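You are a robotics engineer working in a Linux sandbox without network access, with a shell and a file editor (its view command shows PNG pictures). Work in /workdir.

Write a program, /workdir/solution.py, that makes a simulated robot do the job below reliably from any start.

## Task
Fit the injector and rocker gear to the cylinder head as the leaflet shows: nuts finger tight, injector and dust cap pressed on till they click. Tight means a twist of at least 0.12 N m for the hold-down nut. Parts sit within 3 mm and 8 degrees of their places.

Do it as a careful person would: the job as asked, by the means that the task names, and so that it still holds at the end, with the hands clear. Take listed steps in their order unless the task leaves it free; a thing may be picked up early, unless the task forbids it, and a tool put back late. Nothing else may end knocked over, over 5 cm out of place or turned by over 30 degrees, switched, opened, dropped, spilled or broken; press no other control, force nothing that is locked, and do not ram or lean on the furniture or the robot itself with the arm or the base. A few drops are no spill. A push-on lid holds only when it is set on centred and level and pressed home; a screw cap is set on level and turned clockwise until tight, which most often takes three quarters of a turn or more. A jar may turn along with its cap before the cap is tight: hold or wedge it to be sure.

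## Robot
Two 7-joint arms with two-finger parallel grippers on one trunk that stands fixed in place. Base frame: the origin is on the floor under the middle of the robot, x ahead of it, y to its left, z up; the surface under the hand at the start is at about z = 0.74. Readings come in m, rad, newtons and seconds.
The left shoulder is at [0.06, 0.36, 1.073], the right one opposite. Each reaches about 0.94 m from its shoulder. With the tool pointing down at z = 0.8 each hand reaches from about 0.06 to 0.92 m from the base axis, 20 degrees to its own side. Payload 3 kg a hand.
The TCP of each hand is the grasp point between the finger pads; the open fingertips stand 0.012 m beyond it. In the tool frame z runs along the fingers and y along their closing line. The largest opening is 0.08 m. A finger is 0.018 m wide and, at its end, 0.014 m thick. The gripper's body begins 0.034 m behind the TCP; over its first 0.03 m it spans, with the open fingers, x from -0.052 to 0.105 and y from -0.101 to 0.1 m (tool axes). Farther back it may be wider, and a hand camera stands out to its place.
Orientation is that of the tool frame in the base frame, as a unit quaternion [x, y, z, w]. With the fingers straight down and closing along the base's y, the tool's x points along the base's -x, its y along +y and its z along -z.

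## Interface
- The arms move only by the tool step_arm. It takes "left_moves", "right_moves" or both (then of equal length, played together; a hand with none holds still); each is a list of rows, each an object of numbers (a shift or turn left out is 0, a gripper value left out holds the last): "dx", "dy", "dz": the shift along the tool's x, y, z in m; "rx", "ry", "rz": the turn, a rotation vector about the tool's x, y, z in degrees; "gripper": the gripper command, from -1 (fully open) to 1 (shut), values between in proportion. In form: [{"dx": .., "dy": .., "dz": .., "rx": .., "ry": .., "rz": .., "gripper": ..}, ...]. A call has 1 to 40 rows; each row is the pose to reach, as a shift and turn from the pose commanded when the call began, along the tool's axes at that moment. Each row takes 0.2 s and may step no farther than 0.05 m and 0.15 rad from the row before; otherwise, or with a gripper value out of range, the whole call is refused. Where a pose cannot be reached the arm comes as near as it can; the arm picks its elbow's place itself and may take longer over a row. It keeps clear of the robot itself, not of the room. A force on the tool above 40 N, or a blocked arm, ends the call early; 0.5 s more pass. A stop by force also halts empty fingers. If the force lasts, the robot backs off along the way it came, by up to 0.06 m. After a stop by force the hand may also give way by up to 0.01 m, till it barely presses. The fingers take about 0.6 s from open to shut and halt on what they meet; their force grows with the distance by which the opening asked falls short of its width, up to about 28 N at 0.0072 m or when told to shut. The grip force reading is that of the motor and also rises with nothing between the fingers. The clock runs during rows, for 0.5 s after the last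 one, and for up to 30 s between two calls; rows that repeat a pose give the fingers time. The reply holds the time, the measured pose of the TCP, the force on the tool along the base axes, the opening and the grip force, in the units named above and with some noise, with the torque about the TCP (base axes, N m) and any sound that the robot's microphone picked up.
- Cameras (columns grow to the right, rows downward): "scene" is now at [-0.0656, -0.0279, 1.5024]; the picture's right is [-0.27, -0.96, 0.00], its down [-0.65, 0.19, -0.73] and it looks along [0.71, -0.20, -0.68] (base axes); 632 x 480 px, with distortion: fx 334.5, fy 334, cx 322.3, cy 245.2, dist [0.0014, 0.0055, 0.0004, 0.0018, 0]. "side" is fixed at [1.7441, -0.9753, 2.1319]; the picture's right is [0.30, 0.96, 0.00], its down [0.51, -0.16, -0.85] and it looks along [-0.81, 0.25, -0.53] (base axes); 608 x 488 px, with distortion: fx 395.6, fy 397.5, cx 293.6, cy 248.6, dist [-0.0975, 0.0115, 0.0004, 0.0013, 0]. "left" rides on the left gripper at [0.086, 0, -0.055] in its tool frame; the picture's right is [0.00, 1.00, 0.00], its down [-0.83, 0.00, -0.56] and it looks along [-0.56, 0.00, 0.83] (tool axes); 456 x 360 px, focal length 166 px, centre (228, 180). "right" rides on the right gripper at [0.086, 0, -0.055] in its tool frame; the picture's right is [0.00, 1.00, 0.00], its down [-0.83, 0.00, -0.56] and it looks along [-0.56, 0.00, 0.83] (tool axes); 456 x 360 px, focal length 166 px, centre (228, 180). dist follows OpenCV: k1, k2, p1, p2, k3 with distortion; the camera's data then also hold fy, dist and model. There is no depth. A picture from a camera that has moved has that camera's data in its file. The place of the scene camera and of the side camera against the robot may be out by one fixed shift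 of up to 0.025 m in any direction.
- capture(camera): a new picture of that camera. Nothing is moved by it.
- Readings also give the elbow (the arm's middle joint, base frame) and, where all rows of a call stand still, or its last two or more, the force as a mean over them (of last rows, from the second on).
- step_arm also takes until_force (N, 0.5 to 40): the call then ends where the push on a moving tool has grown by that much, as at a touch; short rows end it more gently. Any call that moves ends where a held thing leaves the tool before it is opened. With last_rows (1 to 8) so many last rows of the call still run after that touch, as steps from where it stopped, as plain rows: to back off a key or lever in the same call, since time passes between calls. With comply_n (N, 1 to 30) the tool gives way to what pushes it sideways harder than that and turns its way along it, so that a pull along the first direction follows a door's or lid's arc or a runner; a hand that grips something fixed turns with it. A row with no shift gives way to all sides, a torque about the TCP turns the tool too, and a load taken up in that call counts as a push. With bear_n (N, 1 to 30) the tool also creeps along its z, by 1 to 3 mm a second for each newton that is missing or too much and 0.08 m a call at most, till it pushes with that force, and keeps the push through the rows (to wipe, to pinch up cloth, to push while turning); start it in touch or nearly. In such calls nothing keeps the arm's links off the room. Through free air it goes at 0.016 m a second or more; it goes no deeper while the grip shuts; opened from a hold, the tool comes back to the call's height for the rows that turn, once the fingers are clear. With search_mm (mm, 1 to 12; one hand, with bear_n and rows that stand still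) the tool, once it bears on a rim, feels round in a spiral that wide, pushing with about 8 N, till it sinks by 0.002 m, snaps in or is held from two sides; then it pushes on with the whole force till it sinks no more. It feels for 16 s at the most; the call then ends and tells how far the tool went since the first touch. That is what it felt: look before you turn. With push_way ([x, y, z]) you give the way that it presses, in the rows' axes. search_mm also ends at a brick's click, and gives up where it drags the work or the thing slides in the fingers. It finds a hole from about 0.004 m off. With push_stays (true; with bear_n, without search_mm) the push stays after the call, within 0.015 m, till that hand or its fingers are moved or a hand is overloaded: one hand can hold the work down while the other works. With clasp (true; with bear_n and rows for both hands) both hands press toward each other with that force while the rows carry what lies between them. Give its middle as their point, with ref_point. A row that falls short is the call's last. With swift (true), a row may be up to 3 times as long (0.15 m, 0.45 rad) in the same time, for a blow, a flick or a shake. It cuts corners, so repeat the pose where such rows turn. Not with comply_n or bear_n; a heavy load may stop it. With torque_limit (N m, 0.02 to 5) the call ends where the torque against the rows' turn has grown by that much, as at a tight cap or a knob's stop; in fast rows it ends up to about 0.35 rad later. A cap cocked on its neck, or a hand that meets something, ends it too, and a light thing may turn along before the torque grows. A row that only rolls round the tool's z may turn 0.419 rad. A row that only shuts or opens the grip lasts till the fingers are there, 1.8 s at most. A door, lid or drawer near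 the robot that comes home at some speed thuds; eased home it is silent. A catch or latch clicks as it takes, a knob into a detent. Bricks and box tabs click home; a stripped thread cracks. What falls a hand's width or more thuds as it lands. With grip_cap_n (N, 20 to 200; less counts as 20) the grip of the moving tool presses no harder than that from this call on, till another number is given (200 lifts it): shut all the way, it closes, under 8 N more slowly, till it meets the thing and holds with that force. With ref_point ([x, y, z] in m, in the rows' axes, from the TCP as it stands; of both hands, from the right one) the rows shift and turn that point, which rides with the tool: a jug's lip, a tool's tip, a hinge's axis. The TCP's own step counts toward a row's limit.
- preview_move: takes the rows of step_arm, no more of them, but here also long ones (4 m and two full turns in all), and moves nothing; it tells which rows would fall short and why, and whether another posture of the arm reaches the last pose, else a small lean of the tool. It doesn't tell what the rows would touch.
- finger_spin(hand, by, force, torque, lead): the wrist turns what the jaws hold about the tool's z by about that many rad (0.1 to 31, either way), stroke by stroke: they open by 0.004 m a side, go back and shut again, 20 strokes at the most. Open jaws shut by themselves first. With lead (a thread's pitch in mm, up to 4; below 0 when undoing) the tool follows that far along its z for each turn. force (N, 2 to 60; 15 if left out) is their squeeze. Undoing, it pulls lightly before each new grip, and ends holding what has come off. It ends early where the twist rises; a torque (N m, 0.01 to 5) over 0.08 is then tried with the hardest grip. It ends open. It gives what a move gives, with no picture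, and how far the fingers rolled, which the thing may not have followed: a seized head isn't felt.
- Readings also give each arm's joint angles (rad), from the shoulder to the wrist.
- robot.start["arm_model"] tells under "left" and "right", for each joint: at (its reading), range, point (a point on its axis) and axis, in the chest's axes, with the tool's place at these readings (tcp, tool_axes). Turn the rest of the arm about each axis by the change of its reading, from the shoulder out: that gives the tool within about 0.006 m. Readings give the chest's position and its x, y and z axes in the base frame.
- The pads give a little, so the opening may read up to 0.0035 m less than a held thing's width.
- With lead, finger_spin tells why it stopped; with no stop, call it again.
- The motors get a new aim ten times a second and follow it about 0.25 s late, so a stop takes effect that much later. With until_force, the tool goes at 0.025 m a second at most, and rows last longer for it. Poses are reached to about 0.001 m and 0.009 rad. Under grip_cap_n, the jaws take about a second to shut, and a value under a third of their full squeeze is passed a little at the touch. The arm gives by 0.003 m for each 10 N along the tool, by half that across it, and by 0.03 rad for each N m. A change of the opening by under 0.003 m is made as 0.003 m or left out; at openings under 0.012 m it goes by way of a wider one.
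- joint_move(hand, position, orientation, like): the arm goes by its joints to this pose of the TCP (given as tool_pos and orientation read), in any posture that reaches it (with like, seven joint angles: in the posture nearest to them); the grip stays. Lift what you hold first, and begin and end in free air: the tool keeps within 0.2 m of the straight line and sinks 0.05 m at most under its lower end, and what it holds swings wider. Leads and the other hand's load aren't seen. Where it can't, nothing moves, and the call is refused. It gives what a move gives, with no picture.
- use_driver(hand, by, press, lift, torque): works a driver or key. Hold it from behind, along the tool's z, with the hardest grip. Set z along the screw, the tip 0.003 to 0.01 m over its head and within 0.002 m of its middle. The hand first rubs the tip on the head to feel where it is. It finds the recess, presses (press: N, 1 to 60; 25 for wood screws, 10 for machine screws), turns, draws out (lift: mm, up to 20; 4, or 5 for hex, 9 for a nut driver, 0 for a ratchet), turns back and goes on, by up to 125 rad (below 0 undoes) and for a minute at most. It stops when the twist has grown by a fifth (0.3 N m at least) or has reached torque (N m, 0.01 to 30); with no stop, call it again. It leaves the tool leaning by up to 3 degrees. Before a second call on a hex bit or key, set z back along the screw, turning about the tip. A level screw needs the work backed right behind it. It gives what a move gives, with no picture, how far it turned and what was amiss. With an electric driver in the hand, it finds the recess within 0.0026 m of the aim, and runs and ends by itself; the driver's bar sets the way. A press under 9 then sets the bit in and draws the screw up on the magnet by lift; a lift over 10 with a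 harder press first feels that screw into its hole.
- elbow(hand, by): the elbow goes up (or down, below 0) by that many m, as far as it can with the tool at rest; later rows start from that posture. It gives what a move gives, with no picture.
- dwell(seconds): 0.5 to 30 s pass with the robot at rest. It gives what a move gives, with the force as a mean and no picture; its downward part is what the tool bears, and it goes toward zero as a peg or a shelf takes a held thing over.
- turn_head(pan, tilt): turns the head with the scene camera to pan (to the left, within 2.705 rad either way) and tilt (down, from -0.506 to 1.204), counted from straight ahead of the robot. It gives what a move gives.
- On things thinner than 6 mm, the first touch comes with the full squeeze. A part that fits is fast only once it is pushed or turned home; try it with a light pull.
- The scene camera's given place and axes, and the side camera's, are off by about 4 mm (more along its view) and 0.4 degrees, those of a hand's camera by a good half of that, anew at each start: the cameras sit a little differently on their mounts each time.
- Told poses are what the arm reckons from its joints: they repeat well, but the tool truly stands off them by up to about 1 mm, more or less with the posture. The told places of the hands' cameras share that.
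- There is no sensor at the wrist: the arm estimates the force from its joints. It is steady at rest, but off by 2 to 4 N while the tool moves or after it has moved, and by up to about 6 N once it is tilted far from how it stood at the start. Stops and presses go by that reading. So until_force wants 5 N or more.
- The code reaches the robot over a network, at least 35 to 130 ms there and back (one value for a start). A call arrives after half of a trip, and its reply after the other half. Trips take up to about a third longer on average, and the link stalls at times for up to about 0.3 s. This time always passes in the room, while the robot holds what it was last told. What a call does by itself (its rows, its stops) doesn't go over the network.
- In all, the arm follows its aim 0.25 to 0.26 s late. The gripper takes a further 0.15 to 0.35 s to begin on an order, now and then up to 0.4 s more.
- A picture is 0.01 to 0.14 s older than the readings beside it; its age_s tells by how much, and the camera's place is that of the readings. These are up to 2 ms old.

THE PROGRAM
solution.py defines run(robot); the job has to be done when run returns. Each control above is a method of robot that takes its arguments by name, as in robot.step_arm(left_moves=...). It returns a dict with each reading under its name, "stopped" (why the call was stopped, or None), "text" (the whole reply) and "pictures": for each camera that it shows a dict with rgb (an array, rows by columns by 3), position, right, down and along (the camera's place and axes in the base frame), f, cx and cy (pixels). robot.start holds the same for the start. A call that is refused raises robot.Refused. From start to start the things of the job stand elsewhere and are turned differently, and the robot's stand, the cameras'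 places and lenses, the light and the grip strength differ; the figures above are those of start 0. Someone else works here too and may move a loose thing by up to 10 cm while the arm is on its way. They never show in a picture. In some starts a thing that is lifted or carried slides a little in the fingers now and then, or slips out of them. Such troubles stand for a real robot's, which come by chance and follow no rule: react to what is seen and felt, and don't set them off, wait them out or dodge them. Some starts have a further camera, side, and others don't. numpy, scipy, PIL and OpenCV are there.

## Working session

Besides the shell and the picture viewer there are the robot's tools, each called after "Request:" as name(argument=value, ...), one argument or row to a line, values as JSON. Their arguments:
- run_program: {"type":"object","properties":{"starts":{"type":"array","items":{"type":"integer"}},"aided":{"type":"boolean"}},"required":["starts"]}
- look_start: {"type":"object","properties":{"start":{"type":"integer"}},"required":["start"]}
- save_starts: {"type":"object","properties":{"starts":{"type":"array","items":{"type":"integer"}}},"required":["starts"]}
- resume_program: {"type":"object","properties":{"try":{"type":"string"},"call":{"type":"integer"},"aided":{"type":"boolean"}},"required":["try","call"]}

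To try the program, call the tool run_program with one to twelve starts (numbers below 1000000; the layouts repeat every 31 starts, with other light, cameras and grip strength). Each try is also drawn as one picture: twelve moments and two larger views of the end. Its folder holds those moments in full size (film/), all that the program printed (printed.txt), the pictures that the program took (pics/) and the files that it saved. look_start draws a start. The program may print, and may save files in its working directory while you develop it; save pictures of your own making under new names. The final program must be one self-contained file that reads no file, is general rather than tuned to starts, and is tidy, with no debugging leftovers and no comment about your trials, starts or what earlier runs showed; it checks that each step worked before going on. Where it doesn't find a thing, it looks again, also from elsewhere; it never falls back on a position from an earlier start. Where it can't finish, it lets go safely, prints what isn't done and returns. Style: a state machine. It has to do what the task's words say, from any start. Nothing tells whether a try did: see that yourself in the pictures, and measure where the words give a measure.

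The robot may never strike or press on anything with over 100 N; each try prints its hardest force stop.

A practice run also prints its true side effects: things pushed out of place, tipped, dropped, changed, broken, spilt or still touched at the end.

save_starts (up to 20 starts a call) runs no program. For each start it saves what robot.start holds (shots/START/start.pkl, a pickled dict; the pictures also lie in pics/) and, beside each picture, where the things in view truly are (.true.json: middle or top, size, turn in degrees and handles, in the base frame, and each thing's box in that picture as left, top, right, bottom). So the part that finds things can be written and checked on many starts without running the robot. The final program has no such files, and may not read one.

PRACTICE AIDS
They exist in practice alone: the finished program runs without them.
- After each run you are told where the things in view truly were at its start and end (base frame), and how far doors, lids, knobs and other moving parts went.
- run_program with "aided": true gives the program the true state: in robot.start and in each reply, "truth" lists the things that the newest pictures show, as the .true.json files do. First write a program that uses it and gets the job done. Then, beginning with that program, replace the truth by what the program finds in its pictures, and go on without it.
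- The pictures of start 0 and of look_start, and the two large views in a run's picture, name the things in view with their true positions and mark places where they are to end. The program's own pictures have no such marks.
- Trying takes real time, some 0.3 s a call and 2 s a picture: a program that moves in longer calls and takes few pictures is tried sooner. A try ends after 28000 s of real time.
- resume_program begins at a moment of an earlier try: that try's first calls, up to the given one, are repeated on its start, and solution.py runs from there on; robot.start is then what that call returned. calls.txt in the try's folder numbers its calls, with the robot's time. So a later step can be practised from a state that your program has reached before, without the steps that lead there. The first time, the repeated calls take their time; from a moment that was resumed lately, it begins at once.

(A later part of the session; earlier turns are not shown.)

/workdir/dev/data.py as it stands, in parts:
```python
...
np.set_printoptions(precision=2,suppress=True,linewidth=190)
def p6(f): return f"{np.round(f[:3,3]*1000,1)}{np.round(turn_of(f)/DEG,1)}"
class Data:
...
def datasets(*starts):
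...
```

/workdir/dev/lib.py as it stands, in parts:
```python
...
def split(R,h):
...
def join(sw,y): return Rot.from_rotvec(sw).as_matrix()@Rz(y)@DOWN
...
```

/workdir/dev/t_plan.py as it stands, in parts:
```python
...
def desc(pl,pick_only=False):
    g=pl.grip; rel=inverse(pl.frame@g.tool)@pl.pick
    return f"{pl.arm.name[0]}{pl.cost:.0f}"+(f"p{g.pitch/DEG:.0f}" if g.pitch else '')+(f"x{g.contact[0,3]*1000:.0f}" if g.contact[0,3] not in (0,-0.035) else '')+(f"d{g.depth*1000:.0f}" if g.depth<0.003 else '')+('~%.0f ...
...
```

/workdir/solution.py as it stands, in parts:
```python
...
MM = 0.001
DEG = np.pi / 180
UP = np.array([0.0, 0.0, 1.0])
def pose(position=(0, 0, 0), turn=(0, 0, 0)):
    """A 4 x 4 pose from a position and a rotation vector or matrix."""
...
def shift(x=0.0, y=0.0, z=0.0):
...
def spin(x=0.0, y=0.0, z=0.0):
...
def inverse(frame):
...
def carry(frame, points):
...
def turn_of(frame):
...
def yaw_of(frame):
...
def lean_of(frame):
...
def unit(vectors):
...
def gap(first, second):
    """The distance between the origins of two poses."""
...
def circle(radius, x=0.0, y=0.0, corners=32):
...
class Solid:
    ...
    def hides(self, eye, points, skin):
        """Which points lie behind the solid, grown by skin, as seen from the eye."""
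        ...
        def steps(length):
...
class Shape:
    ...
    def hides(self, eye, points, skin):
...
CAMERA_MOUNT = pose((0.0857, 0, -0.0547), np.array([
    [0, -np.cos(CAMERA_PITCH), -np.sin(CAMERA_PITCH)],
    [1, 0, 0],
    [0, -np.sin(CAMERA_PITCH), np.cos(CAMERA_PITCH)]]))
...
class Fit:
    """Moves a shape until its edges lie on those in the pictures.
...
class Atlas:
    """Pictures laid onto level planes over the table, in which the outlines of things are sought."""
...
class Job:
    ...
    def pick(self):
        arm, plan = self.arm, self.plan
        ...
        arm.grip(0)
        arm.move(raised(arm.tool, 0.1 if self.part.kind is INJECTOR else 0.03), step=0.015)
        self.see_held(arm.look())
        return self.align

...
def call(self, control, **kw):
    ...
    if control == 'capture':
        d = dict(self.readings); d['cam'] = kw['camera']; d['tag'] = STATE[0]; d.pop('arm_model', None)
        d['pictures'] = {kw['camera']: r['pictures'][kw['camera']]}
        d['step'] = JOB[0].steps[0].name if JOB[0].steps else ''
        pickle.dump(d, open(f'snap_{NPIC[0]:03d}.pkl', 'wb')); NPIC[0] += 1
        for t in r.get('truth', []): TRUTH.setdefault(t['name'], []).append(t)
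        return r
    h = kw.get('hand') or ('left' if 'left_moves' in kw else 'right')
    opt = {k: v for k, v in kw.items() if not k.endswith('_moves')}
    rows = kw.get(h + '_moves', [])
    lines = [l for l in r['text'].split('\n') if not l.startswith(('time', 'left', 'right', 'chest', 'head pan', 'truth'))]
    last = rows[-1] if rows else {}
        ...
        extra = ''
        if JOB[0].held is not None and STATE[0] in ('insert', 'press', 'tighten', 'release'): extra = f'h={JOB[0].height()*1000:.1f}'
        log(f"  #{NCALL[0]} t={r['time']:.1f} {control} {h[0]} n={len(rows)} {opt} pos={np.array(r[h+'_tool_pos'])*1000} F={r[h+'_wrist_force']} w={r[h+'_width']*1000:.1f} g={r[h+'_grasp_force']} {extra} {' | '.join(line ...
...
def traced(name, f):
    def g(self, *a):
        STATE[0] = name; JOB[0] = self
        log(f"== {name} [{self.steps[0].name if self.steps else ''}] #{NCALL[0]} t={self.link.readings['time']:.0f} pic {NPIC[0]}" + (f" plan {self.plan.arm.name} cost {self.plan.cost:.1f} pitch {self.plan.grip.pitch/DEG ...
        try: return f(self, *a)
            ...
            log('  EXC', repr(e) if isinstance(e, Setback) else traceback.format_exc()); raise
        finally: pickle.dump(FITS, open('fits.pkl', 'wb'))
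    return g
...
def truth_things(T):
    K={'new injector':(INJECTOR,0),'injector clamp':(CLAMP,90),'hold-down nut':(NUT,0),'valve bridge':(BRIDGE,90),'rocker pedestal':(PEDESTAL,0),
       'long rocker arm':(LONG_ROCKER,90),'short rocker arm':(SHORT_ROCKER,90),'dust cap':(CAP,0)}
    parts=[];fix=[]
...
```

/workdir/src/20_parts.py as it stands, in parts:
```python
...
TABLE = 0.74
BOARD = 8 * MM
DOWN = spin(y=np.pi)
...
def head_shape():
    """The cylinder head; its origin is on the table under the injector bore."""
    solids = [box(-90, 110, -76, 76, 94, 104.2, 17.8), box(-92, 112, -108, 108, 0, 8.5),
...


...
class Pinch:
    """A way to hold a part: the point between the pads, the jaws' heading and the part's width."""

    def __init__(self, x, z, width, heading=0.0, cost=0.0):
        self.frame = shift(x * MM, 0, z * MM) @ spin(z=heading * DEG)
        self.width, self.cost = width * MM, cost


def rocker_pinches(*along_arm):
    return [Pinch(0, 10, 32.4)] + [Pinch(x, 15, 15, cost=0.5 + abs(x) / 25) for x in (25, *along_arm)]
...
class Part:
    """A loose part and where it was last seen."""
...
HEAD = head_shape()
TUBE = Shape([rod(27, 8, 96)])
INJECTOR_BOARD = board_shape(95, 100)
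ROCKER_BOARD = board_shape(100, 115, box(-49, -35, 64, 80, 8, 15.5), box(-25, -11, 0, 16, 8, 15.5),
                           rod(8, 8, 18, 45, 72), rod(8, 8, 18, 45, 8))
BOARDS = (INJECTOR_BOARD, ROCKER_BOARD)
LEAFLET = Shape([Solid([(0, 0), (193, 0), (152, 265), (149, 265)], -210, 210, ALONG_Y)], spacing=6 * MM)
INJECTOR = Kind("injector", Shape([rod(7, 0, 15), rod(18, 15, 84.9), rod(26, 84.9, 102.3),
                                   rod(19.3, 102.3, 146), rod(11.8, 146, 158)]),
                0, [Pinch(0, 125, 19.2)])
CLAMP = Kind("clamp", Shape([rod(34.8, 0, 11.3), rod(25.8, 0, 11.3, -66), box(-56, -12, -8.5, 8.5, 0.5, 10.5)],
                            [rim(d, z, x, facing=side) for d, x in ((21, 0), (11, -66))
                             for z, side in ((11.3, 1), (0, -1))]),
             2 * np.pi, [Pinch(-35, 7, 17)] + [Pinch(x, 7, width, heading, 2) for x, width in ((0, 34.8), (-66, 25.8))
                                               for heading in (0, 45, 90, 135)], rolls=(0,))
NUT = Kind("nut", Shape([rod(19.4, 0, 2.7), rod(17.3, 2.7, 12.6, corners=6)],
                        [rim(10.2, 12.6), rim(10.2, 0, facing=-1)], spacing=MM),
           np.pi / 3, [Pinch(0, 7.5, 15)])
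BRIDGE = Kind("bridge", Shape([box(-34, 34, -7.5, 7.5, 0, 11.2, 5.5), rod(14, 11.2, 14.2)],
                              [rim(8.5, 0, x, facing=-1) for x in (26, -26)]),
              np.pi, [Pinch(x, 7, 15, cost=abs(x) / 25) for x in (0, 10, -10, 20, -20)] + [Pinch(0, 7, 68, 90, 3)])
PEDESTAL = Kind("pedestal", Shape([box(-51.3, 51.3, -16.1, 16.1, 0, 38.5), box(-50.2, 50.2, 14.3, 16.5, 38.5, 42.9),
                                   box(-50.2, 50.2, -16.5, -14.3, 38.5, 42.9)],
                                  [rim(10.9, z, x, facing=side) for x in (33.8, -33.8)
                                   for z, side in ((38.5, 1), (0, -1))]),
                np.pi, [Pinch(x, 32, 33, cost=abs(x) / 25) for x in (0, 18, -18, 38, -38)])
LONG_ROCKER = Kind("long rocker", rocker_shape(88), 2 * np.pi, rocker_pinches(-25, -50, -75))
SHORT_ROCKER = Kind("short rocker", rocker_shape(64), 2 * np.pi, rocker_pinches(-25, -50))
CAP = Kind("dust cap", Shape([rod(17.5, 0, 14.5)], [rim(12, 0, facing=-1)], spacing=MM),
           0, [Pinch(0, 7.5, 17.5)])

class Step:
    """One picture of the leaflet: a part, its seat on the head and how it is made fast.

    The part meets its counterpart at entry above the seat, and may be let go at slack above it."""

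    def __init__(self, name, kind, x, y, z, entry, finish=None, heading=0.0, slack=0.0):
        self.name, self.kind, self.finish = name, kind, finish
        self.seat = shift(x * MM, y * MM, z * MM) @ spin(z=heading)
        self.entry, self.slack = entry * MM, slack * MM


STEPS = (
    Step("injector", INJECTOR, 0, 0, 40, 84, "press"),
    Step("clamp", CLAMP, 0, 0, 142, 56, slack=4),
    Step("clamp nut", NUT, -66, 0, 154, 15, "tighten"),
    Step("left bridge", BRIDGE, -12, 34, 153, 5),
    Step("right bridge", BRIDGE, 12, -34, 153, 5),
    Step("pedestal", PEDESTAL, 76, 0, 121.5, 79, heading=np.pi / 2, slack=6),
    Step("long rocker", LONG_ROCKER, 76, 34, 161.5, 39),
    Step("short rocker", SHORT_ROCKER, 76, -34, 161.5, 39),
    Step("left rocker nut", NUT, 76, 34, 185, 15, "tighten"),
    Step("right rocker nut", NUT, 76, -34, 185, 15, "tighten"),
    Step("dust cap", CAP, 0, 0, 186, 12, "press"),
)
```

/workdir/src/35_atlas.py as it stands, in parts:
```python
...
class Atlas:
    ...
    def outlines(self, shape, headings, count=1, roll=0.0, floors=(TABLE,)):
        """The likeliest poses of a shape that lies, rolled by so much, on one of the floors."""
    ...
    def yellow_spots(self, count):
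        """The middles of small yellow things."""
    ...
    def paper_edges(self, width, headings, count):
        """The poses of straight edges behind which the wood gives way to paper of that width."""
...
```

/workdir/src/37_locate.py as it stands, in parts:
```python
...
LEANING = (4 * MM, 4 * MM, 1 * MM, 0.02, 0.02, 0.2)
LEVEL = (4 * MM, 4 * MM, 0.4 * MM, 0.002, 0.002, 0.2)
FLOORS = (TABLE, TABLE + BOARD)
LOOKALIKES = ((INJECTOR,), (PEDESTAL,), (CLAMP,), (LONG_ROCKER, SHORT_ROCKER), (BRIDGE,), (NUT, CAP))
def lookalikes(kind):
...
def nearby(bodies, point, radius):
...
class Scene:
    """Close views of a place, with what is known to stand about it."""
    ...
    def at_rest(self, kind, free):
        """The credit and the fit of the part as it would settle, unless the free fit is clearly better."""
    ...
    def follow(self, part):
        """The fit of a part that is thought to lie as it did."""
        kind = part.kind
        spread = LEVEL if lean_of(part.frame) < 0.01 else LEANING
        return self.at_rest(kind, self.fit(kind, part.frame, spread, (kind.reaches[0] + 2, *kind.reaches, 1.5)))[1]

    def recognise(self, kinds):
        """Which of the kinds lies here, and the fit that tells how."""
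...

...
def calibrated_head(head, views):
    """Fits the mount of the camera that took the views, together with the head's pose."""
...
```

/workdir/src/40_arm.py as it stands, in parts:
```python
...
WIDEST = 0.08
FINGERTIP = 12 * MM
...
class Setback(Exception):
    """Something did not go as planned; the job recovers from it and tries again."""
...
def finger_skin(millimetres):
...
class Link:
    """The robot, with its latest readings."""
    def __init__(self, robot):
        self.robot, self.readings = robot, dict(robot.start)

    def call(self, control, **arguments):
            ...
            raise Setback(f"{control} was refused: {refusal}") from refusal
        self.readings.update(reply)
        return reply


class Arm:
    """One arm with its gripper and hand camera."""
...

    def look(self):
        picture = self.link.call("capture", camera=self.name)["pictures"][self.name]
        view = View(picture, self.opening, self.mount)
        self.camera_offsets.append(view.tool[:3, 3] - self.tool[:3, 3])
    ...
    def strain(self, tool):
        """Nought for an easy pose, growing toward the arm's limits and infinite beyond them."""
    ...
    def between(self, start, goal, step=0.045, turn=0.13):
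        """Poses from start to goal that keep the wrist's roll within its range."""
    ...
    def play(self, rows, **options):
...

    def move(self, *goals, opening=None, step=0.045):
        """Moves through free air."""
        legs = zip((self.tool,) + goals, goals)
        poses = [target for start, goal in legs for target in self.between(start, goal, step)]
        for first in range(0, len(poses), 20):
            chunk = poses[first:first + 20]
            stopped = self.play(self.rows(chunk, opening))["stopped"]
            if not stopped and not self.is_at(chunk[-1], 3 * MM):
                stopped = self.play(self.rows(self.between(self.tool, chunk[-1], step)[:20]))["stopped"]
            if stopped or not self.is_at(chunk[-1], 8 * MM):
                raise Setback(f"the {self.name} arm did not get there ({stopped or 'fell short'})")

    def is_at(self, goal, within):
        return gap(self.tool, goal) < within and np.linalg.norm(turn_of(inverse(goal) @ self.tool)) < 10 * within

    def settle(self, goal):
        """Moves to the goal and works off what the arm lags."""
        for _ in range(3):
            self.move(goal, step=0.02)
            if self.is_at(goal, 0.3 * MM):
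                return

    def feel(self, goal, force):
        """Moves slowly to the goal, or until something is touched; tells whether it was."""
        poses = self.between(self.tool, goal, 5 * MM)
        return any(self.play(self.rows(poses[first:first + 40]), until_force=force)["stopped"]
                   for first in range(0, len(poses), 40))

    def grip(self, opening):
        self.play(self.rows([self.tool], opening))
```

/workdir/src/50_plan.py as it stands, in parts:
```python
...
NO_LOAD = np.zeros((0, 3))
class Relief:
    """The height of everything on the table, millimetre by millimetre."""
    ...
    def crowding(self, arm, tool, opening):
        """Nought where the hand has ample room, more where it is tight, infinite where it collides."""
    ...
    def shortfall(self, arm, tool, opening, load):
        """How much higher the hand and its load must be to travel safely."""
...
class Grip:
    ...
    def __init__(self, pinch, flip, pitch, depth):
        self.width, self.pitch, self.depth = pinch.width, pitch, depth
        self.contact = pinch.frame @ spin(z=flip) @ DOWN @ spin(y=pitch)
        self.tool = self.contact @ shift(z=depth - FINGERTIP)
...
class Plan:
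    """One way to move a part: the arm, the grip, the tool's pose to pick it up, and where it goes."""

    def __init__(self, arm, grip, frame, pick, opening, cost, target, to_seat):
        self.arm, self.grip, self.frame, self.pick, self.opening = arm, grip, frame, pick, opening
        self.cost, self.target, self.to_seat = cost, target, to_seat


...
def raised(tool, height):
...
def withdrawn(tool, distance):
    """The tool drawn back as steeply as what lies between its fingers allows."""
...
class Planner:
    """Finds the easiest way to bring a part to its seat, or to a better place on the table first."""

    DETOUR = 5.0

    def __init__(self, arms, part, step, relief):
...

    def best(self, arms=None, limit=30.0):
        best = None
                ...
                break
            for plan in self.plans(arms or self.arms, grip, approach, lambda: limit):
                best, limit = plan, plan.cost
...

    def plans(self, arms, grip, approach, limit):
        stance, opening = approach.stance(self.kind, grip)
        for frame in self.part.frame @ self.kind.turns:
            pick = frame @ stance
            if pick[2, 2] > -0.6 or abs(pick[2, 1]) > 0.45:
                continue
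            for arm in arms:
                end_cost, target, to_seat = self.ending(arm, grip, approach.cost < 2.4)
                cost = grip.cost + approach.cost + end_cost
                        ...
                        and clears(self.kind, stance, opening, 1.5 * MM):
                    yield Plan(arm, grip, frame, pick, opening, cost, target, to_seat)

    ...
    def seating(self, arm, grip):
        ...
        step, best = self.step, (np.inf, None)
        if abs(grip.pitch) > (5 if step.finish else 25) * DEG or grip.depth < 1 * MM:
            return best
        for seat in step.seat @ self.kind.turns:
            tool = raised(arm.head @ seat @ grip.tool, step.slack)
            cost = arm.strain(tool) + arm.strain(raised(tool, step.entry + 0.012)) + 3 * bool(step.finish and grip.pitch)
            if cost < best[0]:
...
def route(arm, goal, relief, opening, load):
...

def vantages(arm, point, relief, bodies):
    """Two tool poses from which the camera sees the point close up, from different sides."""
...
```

```bash
cd /workdir && python3 - <<'EOF'
p='src/20_parts.py'; s=open(p).read()
s=s.replace('''    """A way to hold a part: the point between the pads, the jaws' heading and the part's width."""

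    def __init__(self, x, z, width, heading=0.0, cost=0.0):
        self.frame = shift(x * MM, 0, z * MM) @ spin(z=heading * DEG)
        self.width, self.cost = width * MM, cost
''','''    """A way to hold a part: the point between the pads, the jaws' heading and the part's width.

    A pinch that is not firm serves only to move the part to a better place."""

    def __init__(self, x, z, width, heading=0.0, cost=0.0, firm=True):
        self.frame = shift(x * MM, 0, z * MM) @ spin(z=heading * DEG)
        self.width, self.cost, self.firm = width * MM, cost, firm
''')
s=s.replace("np.pi / 3, [Pinch(0, 7.5, 15)])","np.pi / 3, [Pinch(0, 7.5, 15), Pinch(0, 4, 19.4, cost=2, firm=False)])")
s=s.replace("[Pinch(x, 32, 33, cost","[Pinch(x, 35, 33, cost")
i=s.index('class Step:')
s=s[:i]+'''class Step:
    """One picture of the leaflet: a part, its seat on the head and how it is made fast.

    The part meets its counterpart at entry above the seat, and the hand lowers it freely to rest above it."""

    def __init__(self, name, kind, seat, entry, rest=0.0, finish=None, heading=0.0):
        self.name, self.kind, self.finish = name, kind, finish
        self.seat = shift(*np.array(seat) * MM) @ spin(z=heading)
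        self.entry, self.rest = entry * MM, rest * MM


STEPS = (
    Step("injector", INJECTOR, (0, 0, 40), 84, 2, "press"),
    Step("clamp", CLAMP, (0, 0, 142), 56, 4),
    Step("clamp nut", NUT, (-66, 0, 154), 15, 8.5, "tighten"),
    Step("left bridge", BRIDGE, (-12, 34, 153), 5),
    Step("right bridge", BRIDGE, (12, -34, 153), 5),
    Step("pedestal", PEDESTAL, (76, 0, 121.5), 79, 6, heading=np.pi / 2),
    Step("long rocker", LONG_ROCKER, (76, 34, 160.5), 40),
    Step("short rocker", SHORT_ROCKER, (76, -34, 160.5), 40),
    Step("left rocker nut", NUT, (76, 34, 184), 16, 8.5, "tighten"),
    Step("right rocker nut", NUT, (76, -34, 184), 16, 8.5, "tighten"),
    Step("dust cap", CAP, (0, 0, 186), 12, 2, "press"),
)
'''
open(p,'w').write(s)

p='src/37_locate.py'; s=open(p).read()
s=s.replace('''        kind = part.kind
        spread = LEVEL if lean_of(part.frame) < 0.01 else LEANING
        return self.at_rest(kind, self.fit(kind, part.frame, spread, (kind.reaches[0] + 2, *kind.reaches, 1.5)))[1]
''','''        kind, reaches = part.kind, (part.kind.reaches[0] + 2, *part.kind.reaches, 1.5)
        if kind is INJECTOR and lean_of(part.frame) < 0.5:
            return self.fit(kind, part.frame, (3 * MM, 3 * MM, 1.5 * MM, 0.02, 0.02, 1e-4), reaches)
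        spread = LEVEL if lean_of(part.frame) < 0.01 else LEANING
        return self.at_rest(kind, self.fit(kind, part.frame, spread, reaches))[1]
''')
open(p,'w').write(s)

p='src/40_arm.py'; s=open(p).read()
s=s.replace('''        self.robot, self.readings = robot, dict(robot.start)
''','''        self.robot, self.readings, self.snaps = robot, dict(robot.start), 0
''')
s=s.replace('''        self.readings.update(reply)
        return reply
''','''        self.readings.update(reply)
        self.snaps += any(sound in str(reply.get("heard")) for sound in ("snap", "click"))
        return reply
''')
s=s.replace('''    def look(self):
        picture =''','''    def look(self):
        self.link.call("dwell", seconds=0.5)
        picture =''')
i=s.index('    def move(self, *goals')
s=s[:i]+'''    def move(self, *goals, opening=None, step=0.045):
        """Moves through free air."""
        legs = zip((self.tool,) + goals, goals)
        poses = [target for start, goal in legs for target in self.between(start, goal, step)]
        for first in range(0, len(poses), 20):
            chunk = poses[first:first + 20]
            stopped = self.play(self.rows(chunk, opening))["stopped"]
            if not stopped and not self.is_at(chunk[-1], 3 * MM):
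                stopped = self.play(self.rows(self.between(self.tool, chunk[-1], step)[:20]))["stopped"]
            if stopped or not self.is_at(chunk[-1], 8 * MM if chunk[-1] is poses[-1] else 25 * MM):
                raise Setback(f"the {self.name} arm did not get there ({stopped or 'it fell short'})")

    def is_at(self, goal, within):
        return gap(self.tool, goal) < within and np.linalg.norm(turn_of(inverse(goal) @ self.tool)) < 10 * within

    def settle(self, goal):
        """Moves to the goal and works off what the arm lags."""
        for _ in range(3):
            if not self.is_at(goal, 0.3 * MM):
                self.move(goal, step=0.02)

    def feel(self, goal, force=9):
        """Moves slowly toward the goal, until it is there or is stopped twice; tells whether it is there."""
        for _ in range(2):
            if not self.play(self.rows(self.between(self.tool, goal, 5 * MM)[:40]), until_force=force)["stopped"] \\
                    or self.is_at(goal, 1.5 * MM):
                break
        return self.is_at(goal, 2.5 * MM)

    def bear(self, force, rows, **options):
        """Presses straight down with that force."""
        return self.play([{}] * rows, bear_n=force, push_way=(-self.tool[2, :3]).tolist(), **options)

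    def grip(self, opening):
        self.play(self.rows([self.tool], opening))
'''
open(p,'w').write(s)

p='src/50_plan.py'; s=open(p).read()
s=s.replace("self.width, self.pitch, self.depth = pinch.width, pitch, depth","self.width, self.pitch, self.depth = pinch.width, pitch, depth\n        self.firm = pinch.firm and depth > 1 * MM")
s=s.replace('''    """One way to move a part: the arm, the grip, the tool's pose to pick it up, and where it goes."""

    def __init__(self, arm, grip, frame, pick, opening, cost, target, to_seat):
        self.arm, self.grip, self.frame, self.pick, self.opening = arm, grip, frame, pick, opening
        self.cost, self.target, self.to_seat = cost, target, to_seat
''','''    """One way to move a part: the arm, the open tool's pose in the part's frame, the grip and where it goes.

    The target is a seat in the head's frame, or else a stopover on the table."""

    def __init__(self, part, arm, stance, opening, grip, cost, target, to_seat):
        self.part, self.arm, self.stance, self.opening, self.grip = part, arm, stance, opening, grip
        self.cost, self.target, self.to_seat = cost, target, to_seat

    @property
    def pick(self):
        return self.part.frame @ self.stance

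    @property
    def hover(self):
        """Where the open hand waits, with its fingertips just over the part."""
        top = carry(self.part.frame, self.part.kind.shape.corners)[:, 2].max()
        tips = carry(self.pick, finger_skin(round(self.opening / MM)))[:, 2].min()
        return withdrawn(self.pick, top - tips + 14 * MM)
''')
s=s.replace('''        for frame in self.part.frame @ self.kind.turns:
            pick = frame @ stance
''','''        for turned in self.kind.turns @ stance:
            pick = self.part.frame @ turned
''')
s=s.replace("yield Plan(arm, grip, frame, pick, opening, cost, target, to_seat)","yield Plan(self.part, arm, turned, opening, grip, cost, target, to_seat)")
s=s.replace("or grip.depth < 1 * MM:","or not grip.firm:")
s=s.replace("tool = raised(arm.head @ seat @ grip.tool, step.slack)","tool = raised(arm.head @ seat @ grip.tool, 0 if step.finish else step.rest)")
s=s.replace("arm.strain(raised(tool, step.entry + 0.012))","arm.strain(raised(tool, step.entry + 0.008))")
i=s.index('def vantages')
s=s[:i]+'''def vantages(arm, point, radius, relief, bodies):
    """The cost of two tool poses from which the camera sees all about the point, close up and from two sides."""
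    options = []
    for heading, lean, slant, spare in itertools.product(np.arange(0, 360, 30) * DEG, np.array([0, -20, -35, 20]) * DEG,
                                                         np.array([3, 18, 30, 42]) * DEG, (0, 0.035, 0.08, 0.14, 0.2)):
        distance, attitude = 0.11 + radius + spare, spin(z=heading) @ spin(y=lean) @ DOWN
        if slant - radius / distance > -8 * DEG:
            ray = attitude[:3, :3] @ (-np.sin(slant), 0, np.cos(slant))
            tool = shift(*point - distance * ray) @ attitude @ shift(*-CAMERA_MOUNT[:3, 3])
            options.append((arm.strain(tool) + 20 * spare + 4 * max(0.7 + ray[2], 0), tool, ray))
    around = point + np.c_[circle(0.6 * radius, corners=5), np.zeros(5)]

    def first_free(candidates):
        for cost, tool, ray in sorted(candidates, key=lambda option: option[0]):
            if cost == np.inf:
                break
            eye = (tool @ CAMERA_MOUNT)[:3, 3]
            if relief.shortfall(arm, tool, WIDEST, NO_LOAD) <= 0 and not any(
                    shape.hides(carry(inverse(frame), eye), carry(inverse(frame), around), 0).sum() > 1
                    for shape, frame in bodies):
                return cost, tool, ray
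        return np.inf, None, None

    cost, first, sight = first_free(options)
    if first is None:
        return np.inf, []
    more, second, _ = first_free([(cost + np.linalg.norm(turn_of(inverse(first) @ tool)) + 8 * (ray @ sight > 0.87), tool, ray)
                                  for cost, tool, ray in options if ray @ sight < 0.96])
    return (cost + 20, [first]) if second is None else (cost + more, [first, second])
'''
open(p,'w').write(s)
EOF
cat > src/55_bench.py <<'EOF'


# ---------------------------------------------------------------- what is known of the table

FLAT = (5 * MM, 5 * MM, 0.7 * MM, 0.001, 0.001, 0.05)
HEADINGS = np.arange(-42, 43, 3) * DEG
TUBE_ON_BOARD = shift(50 * MM, 55 * MM)


class Bench:
    """The head, the fixtures, the loose parts, the parts that are fitted and the steps still to do."""

    def __init__(self):
        self.head, self.fixtures, self.parts, self.seated = None, {}, [], []
        self.steps = list(STEPS)

    def bodies(self, but=None, head=None):
        """All that stands on the table, as shapes with their poses."""
        if self.head is None:
            return []
        head = self.head if head is None else head
        return ([(HEAD, head), *self.fixtures.items()] + [(step.kind.shape, head @ seat) for step, seat in self.seated]
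                + [(part.kind.shape, part.frame) for part in self.parts if part is not but])

    def missing(self):
        """The kinds of part of which too few have been found."""
        known, needed = [part.kind for part in self.parts], [step.kind for step in self.steps]
        return {kind for kind in needed if needed.count(kind) > known.count(kind)}

    def airspace(self, but=None):
        """The relief for moving about, which allows for parts that have not been found yet."""
        unseen = [BOARD + min(kind.size[2], PEDESTAL.size[2]) for kind in self.missing()]
        return Relief(self.bodies(but), TABLE + max(unseen, default=0))

    def is_taken(self, point):
        """Whether a known part lies at the point."""
        return any(part.kind.shape.distance(carry(inverse(part.frame), [point]))[0] < 3 * MM for part in self.parts)

    def atlas(self, views, radius, near=0.3):
        screens = [body for body in self.bodies() if body[0] not in BOARDS]
        return Atlas(views, screens, ((near + 1.02) / 2, self.head[1, 3]), ((1.02 - near) / 2, 0.59), radius)

    def find_head(self, views):
        frames = Atlas(views, (), (0.68, -0.13), (0.2, 0.42), 0.16).outlines(HEAD, HEADINGS[::2], 3)
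        fit = max((Fit(HEAD, frame, views, FLAT, (4, 3, 2, 1.5)) for frame in frames), key=lambda fit: fit.support)
        if fit.support < 0.15:
            raise Setback("the cylinder head was not found")
        self.head = fit.frame

    def find_fixtures(self, views):
        """Finds the kit boards, the tube that holds the injector and the leaflet."""
        self.fixtures = {}
        for shape in (ROCKER_BOARD, INJECTOR_BOARD, LEAFLET):
            if shape is LEAFLET:
                frames = self.atlas(views, 0.26, 0.5).paper_edges(np.ptp(shape.corners[:, 1]), HEADINGS, 3)
            else:
                frames = [frame for frame in self.atlas(views, 0.16).outlines(shape, HEADINGS, 3)
                          if all(gap(frame, other) > 0.15 for other in self.fixtures.values())]
            fits = [Fit(shape, frame, views, FLAT, (3, 2, 1.5), self.bodies()) for frame in frames]
            if not fits:
                raise Setback("the kit boards and the leaflet were not all found")
            self.fixtures[shape] = max(fits, key=lambda fit: fit.support).frame
        self.fixtures[TUBE] = self.fixtures[INJECTOR_BOARD] @ TUBE_ON_BOARD

    def leads(self, views, kinds):
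        """The points where parts of these kinds may lie, the likeliest first."""
        if kinds[0].is_small:
            return self.atlas(views, 0.02).yellow_spots(8)
        atlas, found = self.atlas(views, 0.085), []
        for kind in self.missing() & set(kinds):
            frames = atlas.outlines(kind.shape, np.arange(0, kind.period, 7.5 * DEG), 5, 0, FLOORS)
            found += [(rank, *carry(frame, kind.shape.middle)) for rank, frame in enumerate(frames)]
        return [np.array(point) for _, *point in sorted(found)]
EOF
cat > src/60_job.py <<'EOF'


# ---------------------------------------------------------------- the job

SURVEY_SPOTS = {"left": ((0.47, 0.36), (0.76, 0.36), (0.76, 0.12), (0.47, 0.12)),
                "right": ((0.47, -0.62), (0.76, -0.62), (0.76, -0.38), (0.47, -0.38), (0.47, -0.13), (0.76, -0.13))}
LEAST_SUPPORT = 0.32
MOST_SETBACKS = 6
THREAD_PITCH = 1.5 * MM


class Job:
    """A state machine: each state is a method that returns the next one, or raises a Setback."""

    def __init__(self, robot):
        self.link = Link(robot)
        self.arms = [Arm(self.link, name) for name in ("left", "right")]
        self.bench = Bench()
        self.views, self.surveys, self.setbacks = [], 0, 0
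        self.plan = self.held = self.local = None

    def run(self):
        state = self.survey
        while state:
            try:
                state = state()
            except Setback as setback:
                print(f"Setback: {setback}.")
                self.setbacks += 1
                state = self.recover if self.setbacks <= MOST_SETBACKS else self.give_up

    @property
    def step(self):
        return self.bench.steps[0]

    @property
    def arm(self):
        return self.plan.arm

    @property
    def part(self):
        return self.plan.part

    # Getting about

    def travel(self, arm, goal, opening=None):
        """Takes one arm to the goal, once the other is out of its way."""
        for other in self.arms:
            if other is not arm and not other.is_at(other.rest, 0.03):
                other.move(*route(other, other.rest, self.bench.airspace(), other.opening, NO_LOAD))
        if self.held is None:
            relief, load = self.bench.airspace(), NO_LOAD
        else:
            relief, load = self.bench.airspace(self.part), carry(self.held, self.part.kind.skin)
        arm.move(*route(arm, goal, relief, max(opening or 0, arm.opening), load), opening=opening)

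    def look_from(self, arm, tool, opening=WIDEST):
        """A view from that pose, or from the nearest one that is free and in reach."""
        relief, inward = self.bench.airspace(), unit((arm.shoulder - tool[:3, 3]) * (1, 1, 0))
        for _ in range(40):
            free = raised(tool, max(relief.shortfall(arm, tool, opening, NO_LOAD), 0))
            if arm.strain(free) < 5:
                self.travel(arm, free, opening)
                return arm.look()
            tool = shift(*0.01 * inward) @ tool
        raise Setback(f"the {arm.name} arm has no place to look from")

    # Finding things

    def survey(self):
        """Looks over the whole table, each time from other sides."""
        heading = (0, 40, -40)[self.surveys % 3] * DEG
        self.surveys += 1
        self.views = [self.look_from(arm, shift(x, y, TABLE + 0.31) @ spin(z=heading) @ DOWN)
                      for arm in self.arms for x, y in SURVEY_SPOTS[arm.name]]
        if any(arm.head is None for arm in self.arms):
            self.bench.find_head(self.views)
            self.bench.find_fixtures(self.views)
            return self.calibrate
        return self.find_parts

    def calibrate(self):
        """Learns from views of the head how each camera sits on its hand."""
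        centre = carry(self.bench.head, (0.01, 0, 0))
        for arm in self.arms[::-1]:
            bearing = np.arctan2(*(centre - arm.shoulder)[1::-1])
            for turn, lean, height in ((85, 0, 0.27), (0, 0, 0.26), (0, -25, 0.3), (-85, 0, 0.27), (-140, 0, 0.33)):
                tool = pose(centre + height * UP) @ spin(z=bearing + arm.side * turn * DEG) @ spin(y=lean * DEG) @ DOWN
                self.views.append(self.look_from(arm, tool @ shift(x=0.04 * bool(lean))))
            head, support = calibrated_head(self.bench.head, [view for view in self.views if view.mount is arm.mount])
            if support < LEAST_SUPPORT:
                raise Setback(f"the {arm.name} camera does not see the head clearly")
            arm.head = head
        self.bench.head = self.arms[1].head
        self.bench.find_fixtures(self.views)
        return self.find_parts

    def find_parts(self):
        """Follows up the leads in the survey, until each part that is needed has been seen close up."""
        bench = self.bench
        if INJECTOR in bench.missing():
            bench.parts.append(Part(INJECTOR, raised(bench.fixtures[TUBE], 12 * MM)))
        for kinds in LOOKALIKES:
            for point in bench.leads(self.views, kinds) if bench.missing() & set(kinds) else ():
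                if bench.missing() & set(kinds) and not bench.is_taken(point):
                    self.examine(point, kinds)
        if self.step.kind not in [part.kind for part in bench.parts]:
            raise Setback(f"no {self.step.kind.name} was found")
        return self.choose

    def examine(self, point, kinds):
        """Looks closely at a point, and notes the part that lies there."""
        bench, radius = self.bench, max(kind.size.max() for kind in kinds) / 2
        relief, bodies = bench.airspace(), nearby(bench.bodies(), point, 0.25)
        options = [(*vantages(arm, point, radius, relief, bodies), arm) for arm in self.arms]
        _, tools, arm = min(options, key=lambda option: option[0] + 2 * option[2].is_at(option[2].rest, 0.03))
        views = [self.look_from(arm, tool) for tool in tools]
        kind, fit = Scene(views, point, bodies).recognise(kinds) if views else (None, None)
        if kind in bench.missing() and fit.support > LEAST_SUPPORT:
            bench.parts.append(Part(kind, fit.frame))

    # Picking a part up

    def choose(self):
        """Chooses the part, the arm and the grip for the next step."""
        if not self.bench.steps:
            return self.finish
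        parts = [part for part in self.bench.parts if part.kind is self.step.kind]
        if not parts:
            return self.survey
        self.plan = None
        for part in parts:
            planner = Planner(self.arms, part, self.step, Relief(self.bench.bodies(part)))
            self.plan = planner.best(self.plan.cost if self.plan else Planner.DEAREST) or self.plan
        if not self.plan:
            self.bench.parts = [part for part in self.bench.parts if part not in parts]
            raise Setback(f"no {self.step.kind.name} can be gripped where it lies")
        return self.inspect

    def inspect(self):
        """Checks from just above it that the part lies as it did."""
        arm, part, plan = self.arm, self.part, self.plan
        views = [self.look_from(arm, plan.hover @ shift(-0.05, 0, -0.05), plan.opening)]
        self.travel(arm, plan.hover, plan.opening)
        views.append(arm.look())
        fit = Scene(views, part.middle, self.bench.bodies(part)).follow(part)
        if fit.support < LEAST_SUPPORT or gap(fit.frame, part.frame) > 8 * MM:
            self.bench.parts.remove(part)
            self.examine(part.middle, lookalikes(part.kind))
            raise Setback(f"the {part.kind.name} does not lie as it did")
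        part.frame = fit.frame
        if Relief(self.bench.bodies(part)).crowding(arm, raised(plan.pick, 0.7 * MM), plan.opening) == np.inf:
            raise Setback(f"the fingers have too little room at the {part.kind.name}")
        return self.pick

    def pick(self):
        arm, part, plan = self.arm, self.part, self.plan
        arm.settle(plan.hover)
        if not arm.feel(plan.pick, 12):
            raise Setback(f"the fingers met something on their way to the {part.kind.name}")
        arm.settle(plan.pick)
        self.held = inverse(arm.tool) @ plan.pick @ inverse(plan.grip.tool)
        arm.grip(0)
        self.check_grip()
        arm.move(pose(part.frame[:3, 2] * 0.1) @ arm.tool if part.kind is INJECTOR else raised(arm.tool, 0.03), step=0.015)
        self.see_held(arm.look())
        return self.align if plan.to_seat else self.set_down

    def is_holding(self):
        return self.held is not None and -3.5 * MM < self.arm.opening - self.plan.grip.width < 3 * MM

    def check_grip(self):
        if not self.is_holding():
            raise Setback(f"the {self.part.kind.name} is not in the fingers")

    def see_held(self, view):
        """Measures how the part sits in the fingers."""
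        self.check_grip()
        kind = self.part.kind
        spread = (1 * MM, 1 * MM, 0.3 * MM, 0.005, 0.02 if kind.is_small else 0.05, 0.02)
        fit = Fit(kind.shape, view.tool @ self.held, [view], spread, (4, 3, 2, 1.5),
                  pivot=view.tool @ shift(z=FINGERTIP - self.plan.grip.depth))
        self.held = inverse(view.tool) @ fit.frame

    def set_down(self):
        """Puts the part on a roomy spot of the table, from where it can be gripped better."""
        arm, part, goal = self.arm, self.part, self.plan.target @ inverse(self.held)
        self.travel(arm, raised(goal, 15 * MM))
        self.check_grip()
        arm.feel(raised(goal, 0.5 * MM))
        part.frame = arm.tool @ self.held
        self.let_go(8 * MM)
        self.bench.parts.remove(part)
        self.examine(part.middle, lookalikes(part.kind))
        return self.choose

    def let_go(self, spare):
        """Opens the fingers and draws them up and off the part."""
        arm = self.arm
        top = carry(arm.tool @ self.held, self.part.kind.shape.corners)[:, 2].max()
        self.held = None
        arm.grip(self.plan.grip.width + spare)
        arm.move(withdrawn(arm.tool, top - arm.tool[2, 3] + 0.035), step=0.015)

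    # Fitting a part

    def tool_at(self, height):
        """The tool's pose that holds the part at that height above its seat."""
        return raised(self.local @ self.plan.target, height) @ inverse(self.held)

    def height(self):
        return (self.arm.tool @ self.held)[2, 3] - (self.local @ self.plan.target)[2, 3]

    def see_head(self, view, part_frame):
        """Measures where the head stands, as the arm sees it from here."""
        head, step = self.arm.head, self.step
        others = self.bench.bodies(self.part, self.local)[1:] + [(step.kind.shape, part_frame)]
        self.local = Fit(HEAD, head, [view], (1.5 * MM, 1.5 * MM, 0.7 * MM, 0.001, 0.001, 0.003), (3, 2, 1.5, 1.5),
                         others, pivot=pose(carry(head, step.seat[:3, 3] + step.entry * UP))).frame

    def align(self):
        """Brings the part just over its seat, and corrects by what the camera sees of both."""
        arm, step = self.arm, self.step
        self.local = arm.head
        self.travel(arm, self.tool_at(step.entry + 8 * MM))
        for _ in range(4):
            view = arm.look()
            self.see_held(view)
            self.see_head(view, view.tool @ self.held)
            goal = self.tool_at(step.entry + 4 * MM)
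            aligned = arm.is_at(goal, 1.2 * MM)
            arm.settle(goal)
            if aligned:
                break
        return self.insert

    def insert(self):
        """Lowers the part onto its counterpart, feeling for the hole where it catches."""
        arm, step = self.arm, self.step
        self.link.snaps = 0
        for attempt in range(3):
            if attempt:
                arm.bear(10, 3, search_mm=3)
            arm.feel(raised(arm.tool, min(step.rest - self.height() - 2 * MM * (bool(step.finish) or not step.rest), 0)))
            self.check_grip()
            if self.height() < step.rest + 2.5 * MM:
                return {"press": self.press, "tighten": self.tighten, None: self.release}[step.finish]
        raise Setback(f"the {step.name} does not go on")

    def press(self):
        for _ in range(2):
            self.arm.bear(30, 15)
            if self.link.snaps:
                return self.release
        raise Setback(f"the {self.step.name} did not click")

    def tighten(self):
        """Runs the nut down a few turns at a time, until the twist is there."""
        arm, start, height, rolled = self.arm, self.arm.tool, self.height(), 0.0
        for _ in range(8):
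            reply = self.link.call("finger_spin", hand=arm.name, by=12, force=15, torque=0.2, lead=THREAD_PITCH / MM)
            rolled += reply.get("fingers rolled", 0)
            if reply["stopped"]:
                return self.release
            arm.settle(raised(start, -min(rolled / (2 * np.pi) * THREAD_PITCH, height)))
        return self.release

    def release(self):
        self.let_go(6 * MM)
        return self.check

    def check(self):
        """Looks whether the part sits in its place."""
        step, view = self.step, self.arm.look()
        self.see_head(view, self.local @ self.plan.target)
        seat = self.local @ self.plan.target
        fit = Fit(step.kind.shape, seat, [view], (0.5 * MM, 0.5 * MM, 3 * MM, 0.02, 0.02, 0.3), (4, 3, 2, 1.5),
                  self.bench.bodies(self.part, self.local), pivot=seat)
        self.bench.parts.remove(self.part)
        self.bench.seated.append((self.bench.steps.pop(0), self.plan.target))
        self.setbacks = 0
        return self.choose

    # Ending, well or otherwise

    def recover(self):
        """Gets clear, and goes on from what is then in the hand."""
        if self.held is not None and not self.is_holding():
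            self.held = None
            self.bench.parts.remove(self.part)
        if self.held is not None:
            arm = self.arm
            load = carry(self.held, self.part.kind.skin)
            arm.move(raised(arm.tool, max(self.bench.airspace(self.part).shortfall(arm, arm.tool, arm.opening, load), 0)), step=0.01)
            return self.align if self.plan.to_seat else self.set_down
        return self.choose if all(arm.head is not None for arm in self.arms) else self.survey

    def finish(self):
        for arm in self.arms:
            self.travel(arm, arm.rest)

    def give_up(self):
        print("Not done:", ", ".join(step.name for step in self.bench.steps))


def run(robot):
    Job(robot).run()
EOF
python3 - <<'EOF'
p='/workdir/src/50_plan.py'; s=open(p).read()
s=s.replace("    DETOUR = 5.0\n","    DETOUR, DEAREST = 5.0, 45.0\n").replace("def best(self, arms=None, limit=30.0):","def best(self, limit):").replace("self.plans(arms or self.arms, grip","self.plans(grip").replace("def plans(self, arms, grip","def plans(self, grip").replace("            for arm in arms:\n                end_cost","            for arm in self.arms:\n                end_cost")
open(p,'w').write(s)
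p='/workdir/dev/t_plan.py'; s=open(p).read()
s=s.replace("rel=inverse(pl.frame@g.tool)@pl.pick","rel=min((inverse(t@g.tool)@pl.stance for t in pl.part.kind.turns),key=lambda f:np.linalg.norm(turn_of(f)))")
open(p,'w').write(s)
EOF
cat > dev/wrap.py <<'EOF'


# ======================= dev wrapper (not part of the final program)
import pickle, time, sys, os, traceback
np.set_printoptions(precision=1, suppress=True, linewidth=200)
LOG = open('log.txt', 'w'); ALL = open('all.txt', 'w'); NCALL = [0]; NPIC = [0]; JOB = [None]; TRUTH = []; STATE = ['']; FITS = []
def log(*a):
    print(*a, file=LOG, flush=True); print(*a, file=ALL, flush=True)
def p6(f): return f"{np.round(f[:3,3]*1000,1)}{np.round(turn_of(f)/DEG,1)}"
_call = Link.call
def call(self, control, **kw):
    try: r = _call(self, control, **kw)
    except Setback as e:
        log('  REFUSED', control, e); raise
    NCALL[0] += 1
    if control == 'capture':
        d = dict(self.readings); d['cam'] = kw['camera']; d['tag'] = STATE[0]; d.pop('arm_model', None)
        d['pictures'] = {kw['camera']: r['pictures'][kw['camera']]}
        d['step'] = JOB[0].step.name if JOB[0].bench.steps else ''
        pickle.dump(d, open(f'snap_{NPIC[0]:03d}.pkl', 'wb')); NPIC[0] += 1
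        TRUTH[:] = r.get('truth', [])
        return r
    lines = [l for l in r['text'].split('\n') if not l.startswith(('time', 'left', 'right', 'chest', 'head pan', 'truth'))]
    if control == 'dwell':
        if lines: log('  dwell', lines)
        return r
    h = kw.get('hand') or ('left' if 'left_moves' in kw else 'right')
    opt = {k: v for k, v in kw.items() if not k.endswith('_moves') and k not in ('hand', 'push_way', 'lead', 'force')}
    rows = kw.get(h + '_moves', []); last = rows[-1] if rows else {}
    txt = ' | '.join(lines).replace("the force on the tool changed by as much as was asked; the commanded pose now lies on the row's line, as far along as the tool got", 'touch')
    if opt or r['stopped'] or lines or len(rows) == 1 and 'gripper' in rows[0]:
        extra = f'h={JOB[0].height()*1000:.1f}' if JOB[0].held is not None and STATE[0] in ('insert', 'press', 'tighten', 'release') else ''
        log(f"  #{NCALL[0]} t={r['time']:.0f} {control[:6]} {h[0]} n={len(rows)} {opt or ''} pos={np.array(r[h+'_tool_pos'])*1000} F={r[h+'_wrist_force']} w={r[h+'_width']*1000:.1f} {extra} {txt[:400]}")
    else:
        print(f"    #{NCALL[0]} t={r['time']:.1f} {h[0]} n={len(rows)} last={[round(last.get(k,0)*(1000 if k[0]=='d' else 1),1) for k in ('dx','dy','dz','rx','ry','rz','gripper')]} pos={np.array(r[h+'_tool_pos'])*1000} F={r[h+'_wrist_force']} w={r[h+'_width']*1000:.1f} q={r[h+'_joint angles']}", file=ALL, flush=True)
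    return r
Link.call = call
_look = Arm.look
def look(self):
    v = _look(self); v.number = NPIC[0] - 1; return v
Arm.look = look
TNAME = {'injector': 'new injector', 'clamp': 'injector clamp', 'nut': 'hold-down nut', 'bridge': 'valve bridge', 'pedestal': 'rocker pedestal', 'long rocker': 'long rocker arm', 'short rocker': 'short rocker arm', 'dust cap': 'dust cap'}
def vs_truth(kind, frame):
    c = carry(frame, kind.shape.middle); T = [t for t in TRUTH if t['name'] == TNAME[kind.name]]
    if not T: return ''
    t = min(T, key=lambda t: np.linalg.norm(c - t['centre']))
    return f"err {(c - t['centre'])*1000} true tilt {t['tilt']} yaw {t['yaw']}"
def report(tag, kind, fit):
    nums = [getattr(v, 'number', -1) for v in fit.views]
    log(f"  {tag} {kind.name if kind else 'head'} v{nums[:4]} sup {fit.support:.2f} moved {p6(fit.motion)} at {fit.frame[:3,3]*1000} lean {lean_of(fit.frame)/DEG:.0f} {vs_truth(kind, fit.frame) if kind else ''}")
    FITS.append((kind.name if kind else 'head', nums, fit.frame, [(v.tool.copy(), v.mount.copy()) for v in fit.views]))
_fit = Fit.__init__
def fit_init(self, shape, frame, views, *a, **k):
    _fit(self, shape, frame, views, *a, **k)
    caller = sys._getframe(1).f_code.co_name
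    if caller in ('see_held', 'see_head', 'see_seated', 'check'): report(caller, next((s.kind for s in STEPS if s.kind.shape is shape), None), self)
Fit.__init__ = fit_init
_rec, _fol = Scene.recognise, Scene.follow
def rec(self, kinds):
    kind, fit = _rec(self, kinds)
    if kind: report('recognise', kind, fit)
    else: log('  recognise nothing at', self.point * 1000)
    return kind, fit
def fol(self, part):
    fit = _fol(self, part); report(f'follow d={gap(fit.frame, part.frame)*1000:.1f}', part.kind, fit); return fit
Scene.recognise, Scene.follow = rec, fol
def traced(name, f):
    def g(self, *a):
        STATE[0] = name; JOB[0] = self; pl = self.plan
        log(f"== {name} [{self.step.name if self.bench.steps else ''}] #{NCALL[0]} t={self.link.readings['time']:.0f} cpu={time.process_time():.0f} pic {NPIC[0]}" + (f" plan {pl.arm.name} cost {pl.cost:.1f} pitch {pl.grip.pitch/DEG:.0f} x {pl.grip.contact[0,3]*1000:.0f} depth {pl.grip.depth*1000} open {pl.opening*1000:.0f} seat {pl.to_seat} lean {lean_of(pl.pick@DOWN)/DEG:.0f}" if name == 'inspect' else '') + (f" held {p6(self.held)}" if name in ('insert',) else ''))
        try: return f(self, *a)
        except Exception as e:
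            log('  EXC', repr(e) if isinstance(e, Setback) else traceback.format_exc()); raise
        finally:
            pickle.dump(FITS, open('fits.pkl', 'wb'))
            pickle.dump(dict(head=[a.head for a in self.arms], mount=[a.mount for a in self.arms], off=[a.camera_offsets for a in self.arms],
                fixtures=[(k, self.bench.fixtures[s]) for k, s in dict(LEAFLET=LEAFLET, TUBE=TUBE, A=INJECTOR_BOARD, B=ROCKER_BOARD).items() if s in self.bench.fixtures],
                parts=[(p.kind.name, p.frame) for p in self.bench.parts], seated=[(s.name, f) for s, f in self.bench.seated]), open(f'state_{NCALL[0]:04d}.pkl', 'wb'))
    return g
for n in 'survey calibrate find_parts choose inspect pick set_down align insert press tighten release check recover finish give_up fetch straighten'.split():
    if hasattr(Job, n): setattr(Job, n, traced(n, getattr(Job, n)))
EOF
./build.sh dev/wrap.py; python3 -c "
import solution" ; rm -f log.txt all.txt
cat > dev/t_fix.py <<'EOF'
exec(open('/workdir/dev/data.py').read())
for da in datasets(*map(int,sys.argv[1:])):
    t=time.time(); V=da.views('survey')
    for m in da.mount.values(): pass
    keep={k:m.copy() for k,m in da.mount.items()}
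    for m in da.mount.values(): m[:]=CAMERA_MOUNT
    b=Bench(); b.find_head(V); out=[f"{(b.head-da.head['right'])[:2,3]*1000}"]; t1=time.time()
    for rnd in (0,1):
        b.find_fixtures(V)
        for shape in (INJECTOR_BOARD,ROCKER_BOARD,LEAFLET):
            T=[g for s,g in da.fix if s is shape]
            d=min((inverse(g)@b.fixtures[shape] for g in T),key=lambda d:np.linalg.norm(d[:3,3])) if T else np.eye(4)
            out.append(f"{np.linalg.norm(d[:2,3])*1000:.0f}/{yaw_of(d)/DEG:.0f}")
        for k in keep: da.mount[k][:]=keep[k]
        V=da.views(('survey','calibrate'))
    print(da.start,*out,f'{t1-t:.0f}s {time.time()-t1:.0f}s',flush=True)
EOF
(python3 dev/t_fix.py $(seq 0 15) > /tmp/a.txt &  python3 dev/t_fix.py $(seq 16 30) >/tmp/b.txt; wait); cat /tmp/a.txt /tmp/b.txt
```

```text
1724 solution.py
0 [0.8  1.52] 2/-0 3/0 1/0 1/-0 0/0 1/1 2s 6s
1 [ 0.08 -0.79] 2/-0 2/0 2/0 2/0 1/0 0/0 2s 6s
2 [ 2.83 -0.3 ] 4/0 4/-0 4/0 1/0 1/-0 1/0 2s 6s
3 [-3.36  0.27] 4/-0 3/1 3/-0 2/-0 1/0 2/0 2s 6s
4 [0.81 0.73] 2/0 3/0 692/-0 1/0 1/-0 597/-0 2s 6s
5 [-0.46 -0.23] 0/-0 2/-0 1/-0 1/0 1/-0 1/0 2s 6s
6 [-1.04 -4.58] 5/0 4/-0 3/0 0/-0 1/-0 1/0 2s 6s
7 [-1.48  1.2 ] 2/1 2/0 1/-0 1/0 1/-0 1/-0 2s 6s
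8 [-1.91 -1.36] 2/0 2/-0 3/0 0/0 1/-0 2/0 2s 6s
9 [ 0.89 -0.75] 3/0 3/-0 2/0 1/0 0/0 0/0 2s 6s
10 [ 1.4  -0.65] 2/-0 2/-1 4/-0 0/-0 0/-1 2/-0 2s 6s
11 [ 0.73 -1.91] 1/-0 3/-0 2/0 1/0 0/-0 1/0 2s 6s
12 [-0.89  2.29] 4/0 3/-0 2/-0 2/0 1/-1 1/0 2s 6s
13 [-1.77 -0.35] 3/-0 1/-0 2/0 2/-0 1/0 1/0 2s 6s
14 [-4.16 -0.73] 5/0 4/-0 44/0 1/0 1/-0 11/0 2s 6s
15 [-1.28  1.16] 2/-0 3/-0 4/-1 1/0 1/-0 2/-0 2s 5s
16 [-2.33  0.49] 1/-0 3/-0 568/-5 0/-0 0/-0 557/-5 2s 6s
17 [2.99 0.2 ] 4/-0 4/0 5/0 0/-0 1/0 1/0 2s 6s
18 [-1.44  1.02] 1/-1 3/-1 1/-0 0/-0 1/-1 1/0 2s 6s
19 [ 2.78 -0.14] 1/0 4/-0 314/-5 1/0 1/-0 308/-2 2s 6s
20 [0.88 3.2 ] 3/-0 4/0 570/-4 1/-0 1/0 688/-4 2s 6s
21 [-2.23  0.63] 2/0 3/0 1/-0 1/0 1/0 559/-9 2s 6s
22 [-3.31 -2.52] 4/0 1/-0 4/-0 1/0 1/-0 2/-0 2s 6s
23 [2.61 0.95] 3/-0 4/0 719/15 2/0 1/0 299/3 2s 6s
24 [ 2.12 -2.84] 1/-0 3/0 3/0 1/-0 1/0 1/0 2s 6s
25 [-3.82  0.84] 2/-0 3/-0 3/-1 1/0 1/-0 683/-20 2s 7s
26 [-5.77 -0.61] 2/0 8/0 1/0 1/0 1/0 1/-0 2s 6s
27 [ 2.54 -0.25] 2/-0 2/0 4/1 1/-0 0/0 2/1 2s 6s
28 [1.62 1.75] 2/-0 4/0 2/0 1/-0 1/0 1/0 2s 6s
29 [-0.68  0.77] 4/0 2/0 500/-15 1/1 1/0 486/-15 2s 6s
30 [-0.05 -0.32] 1/-0 2/-0 3/0 1/0 1/-0 3/0 2s 6s
```

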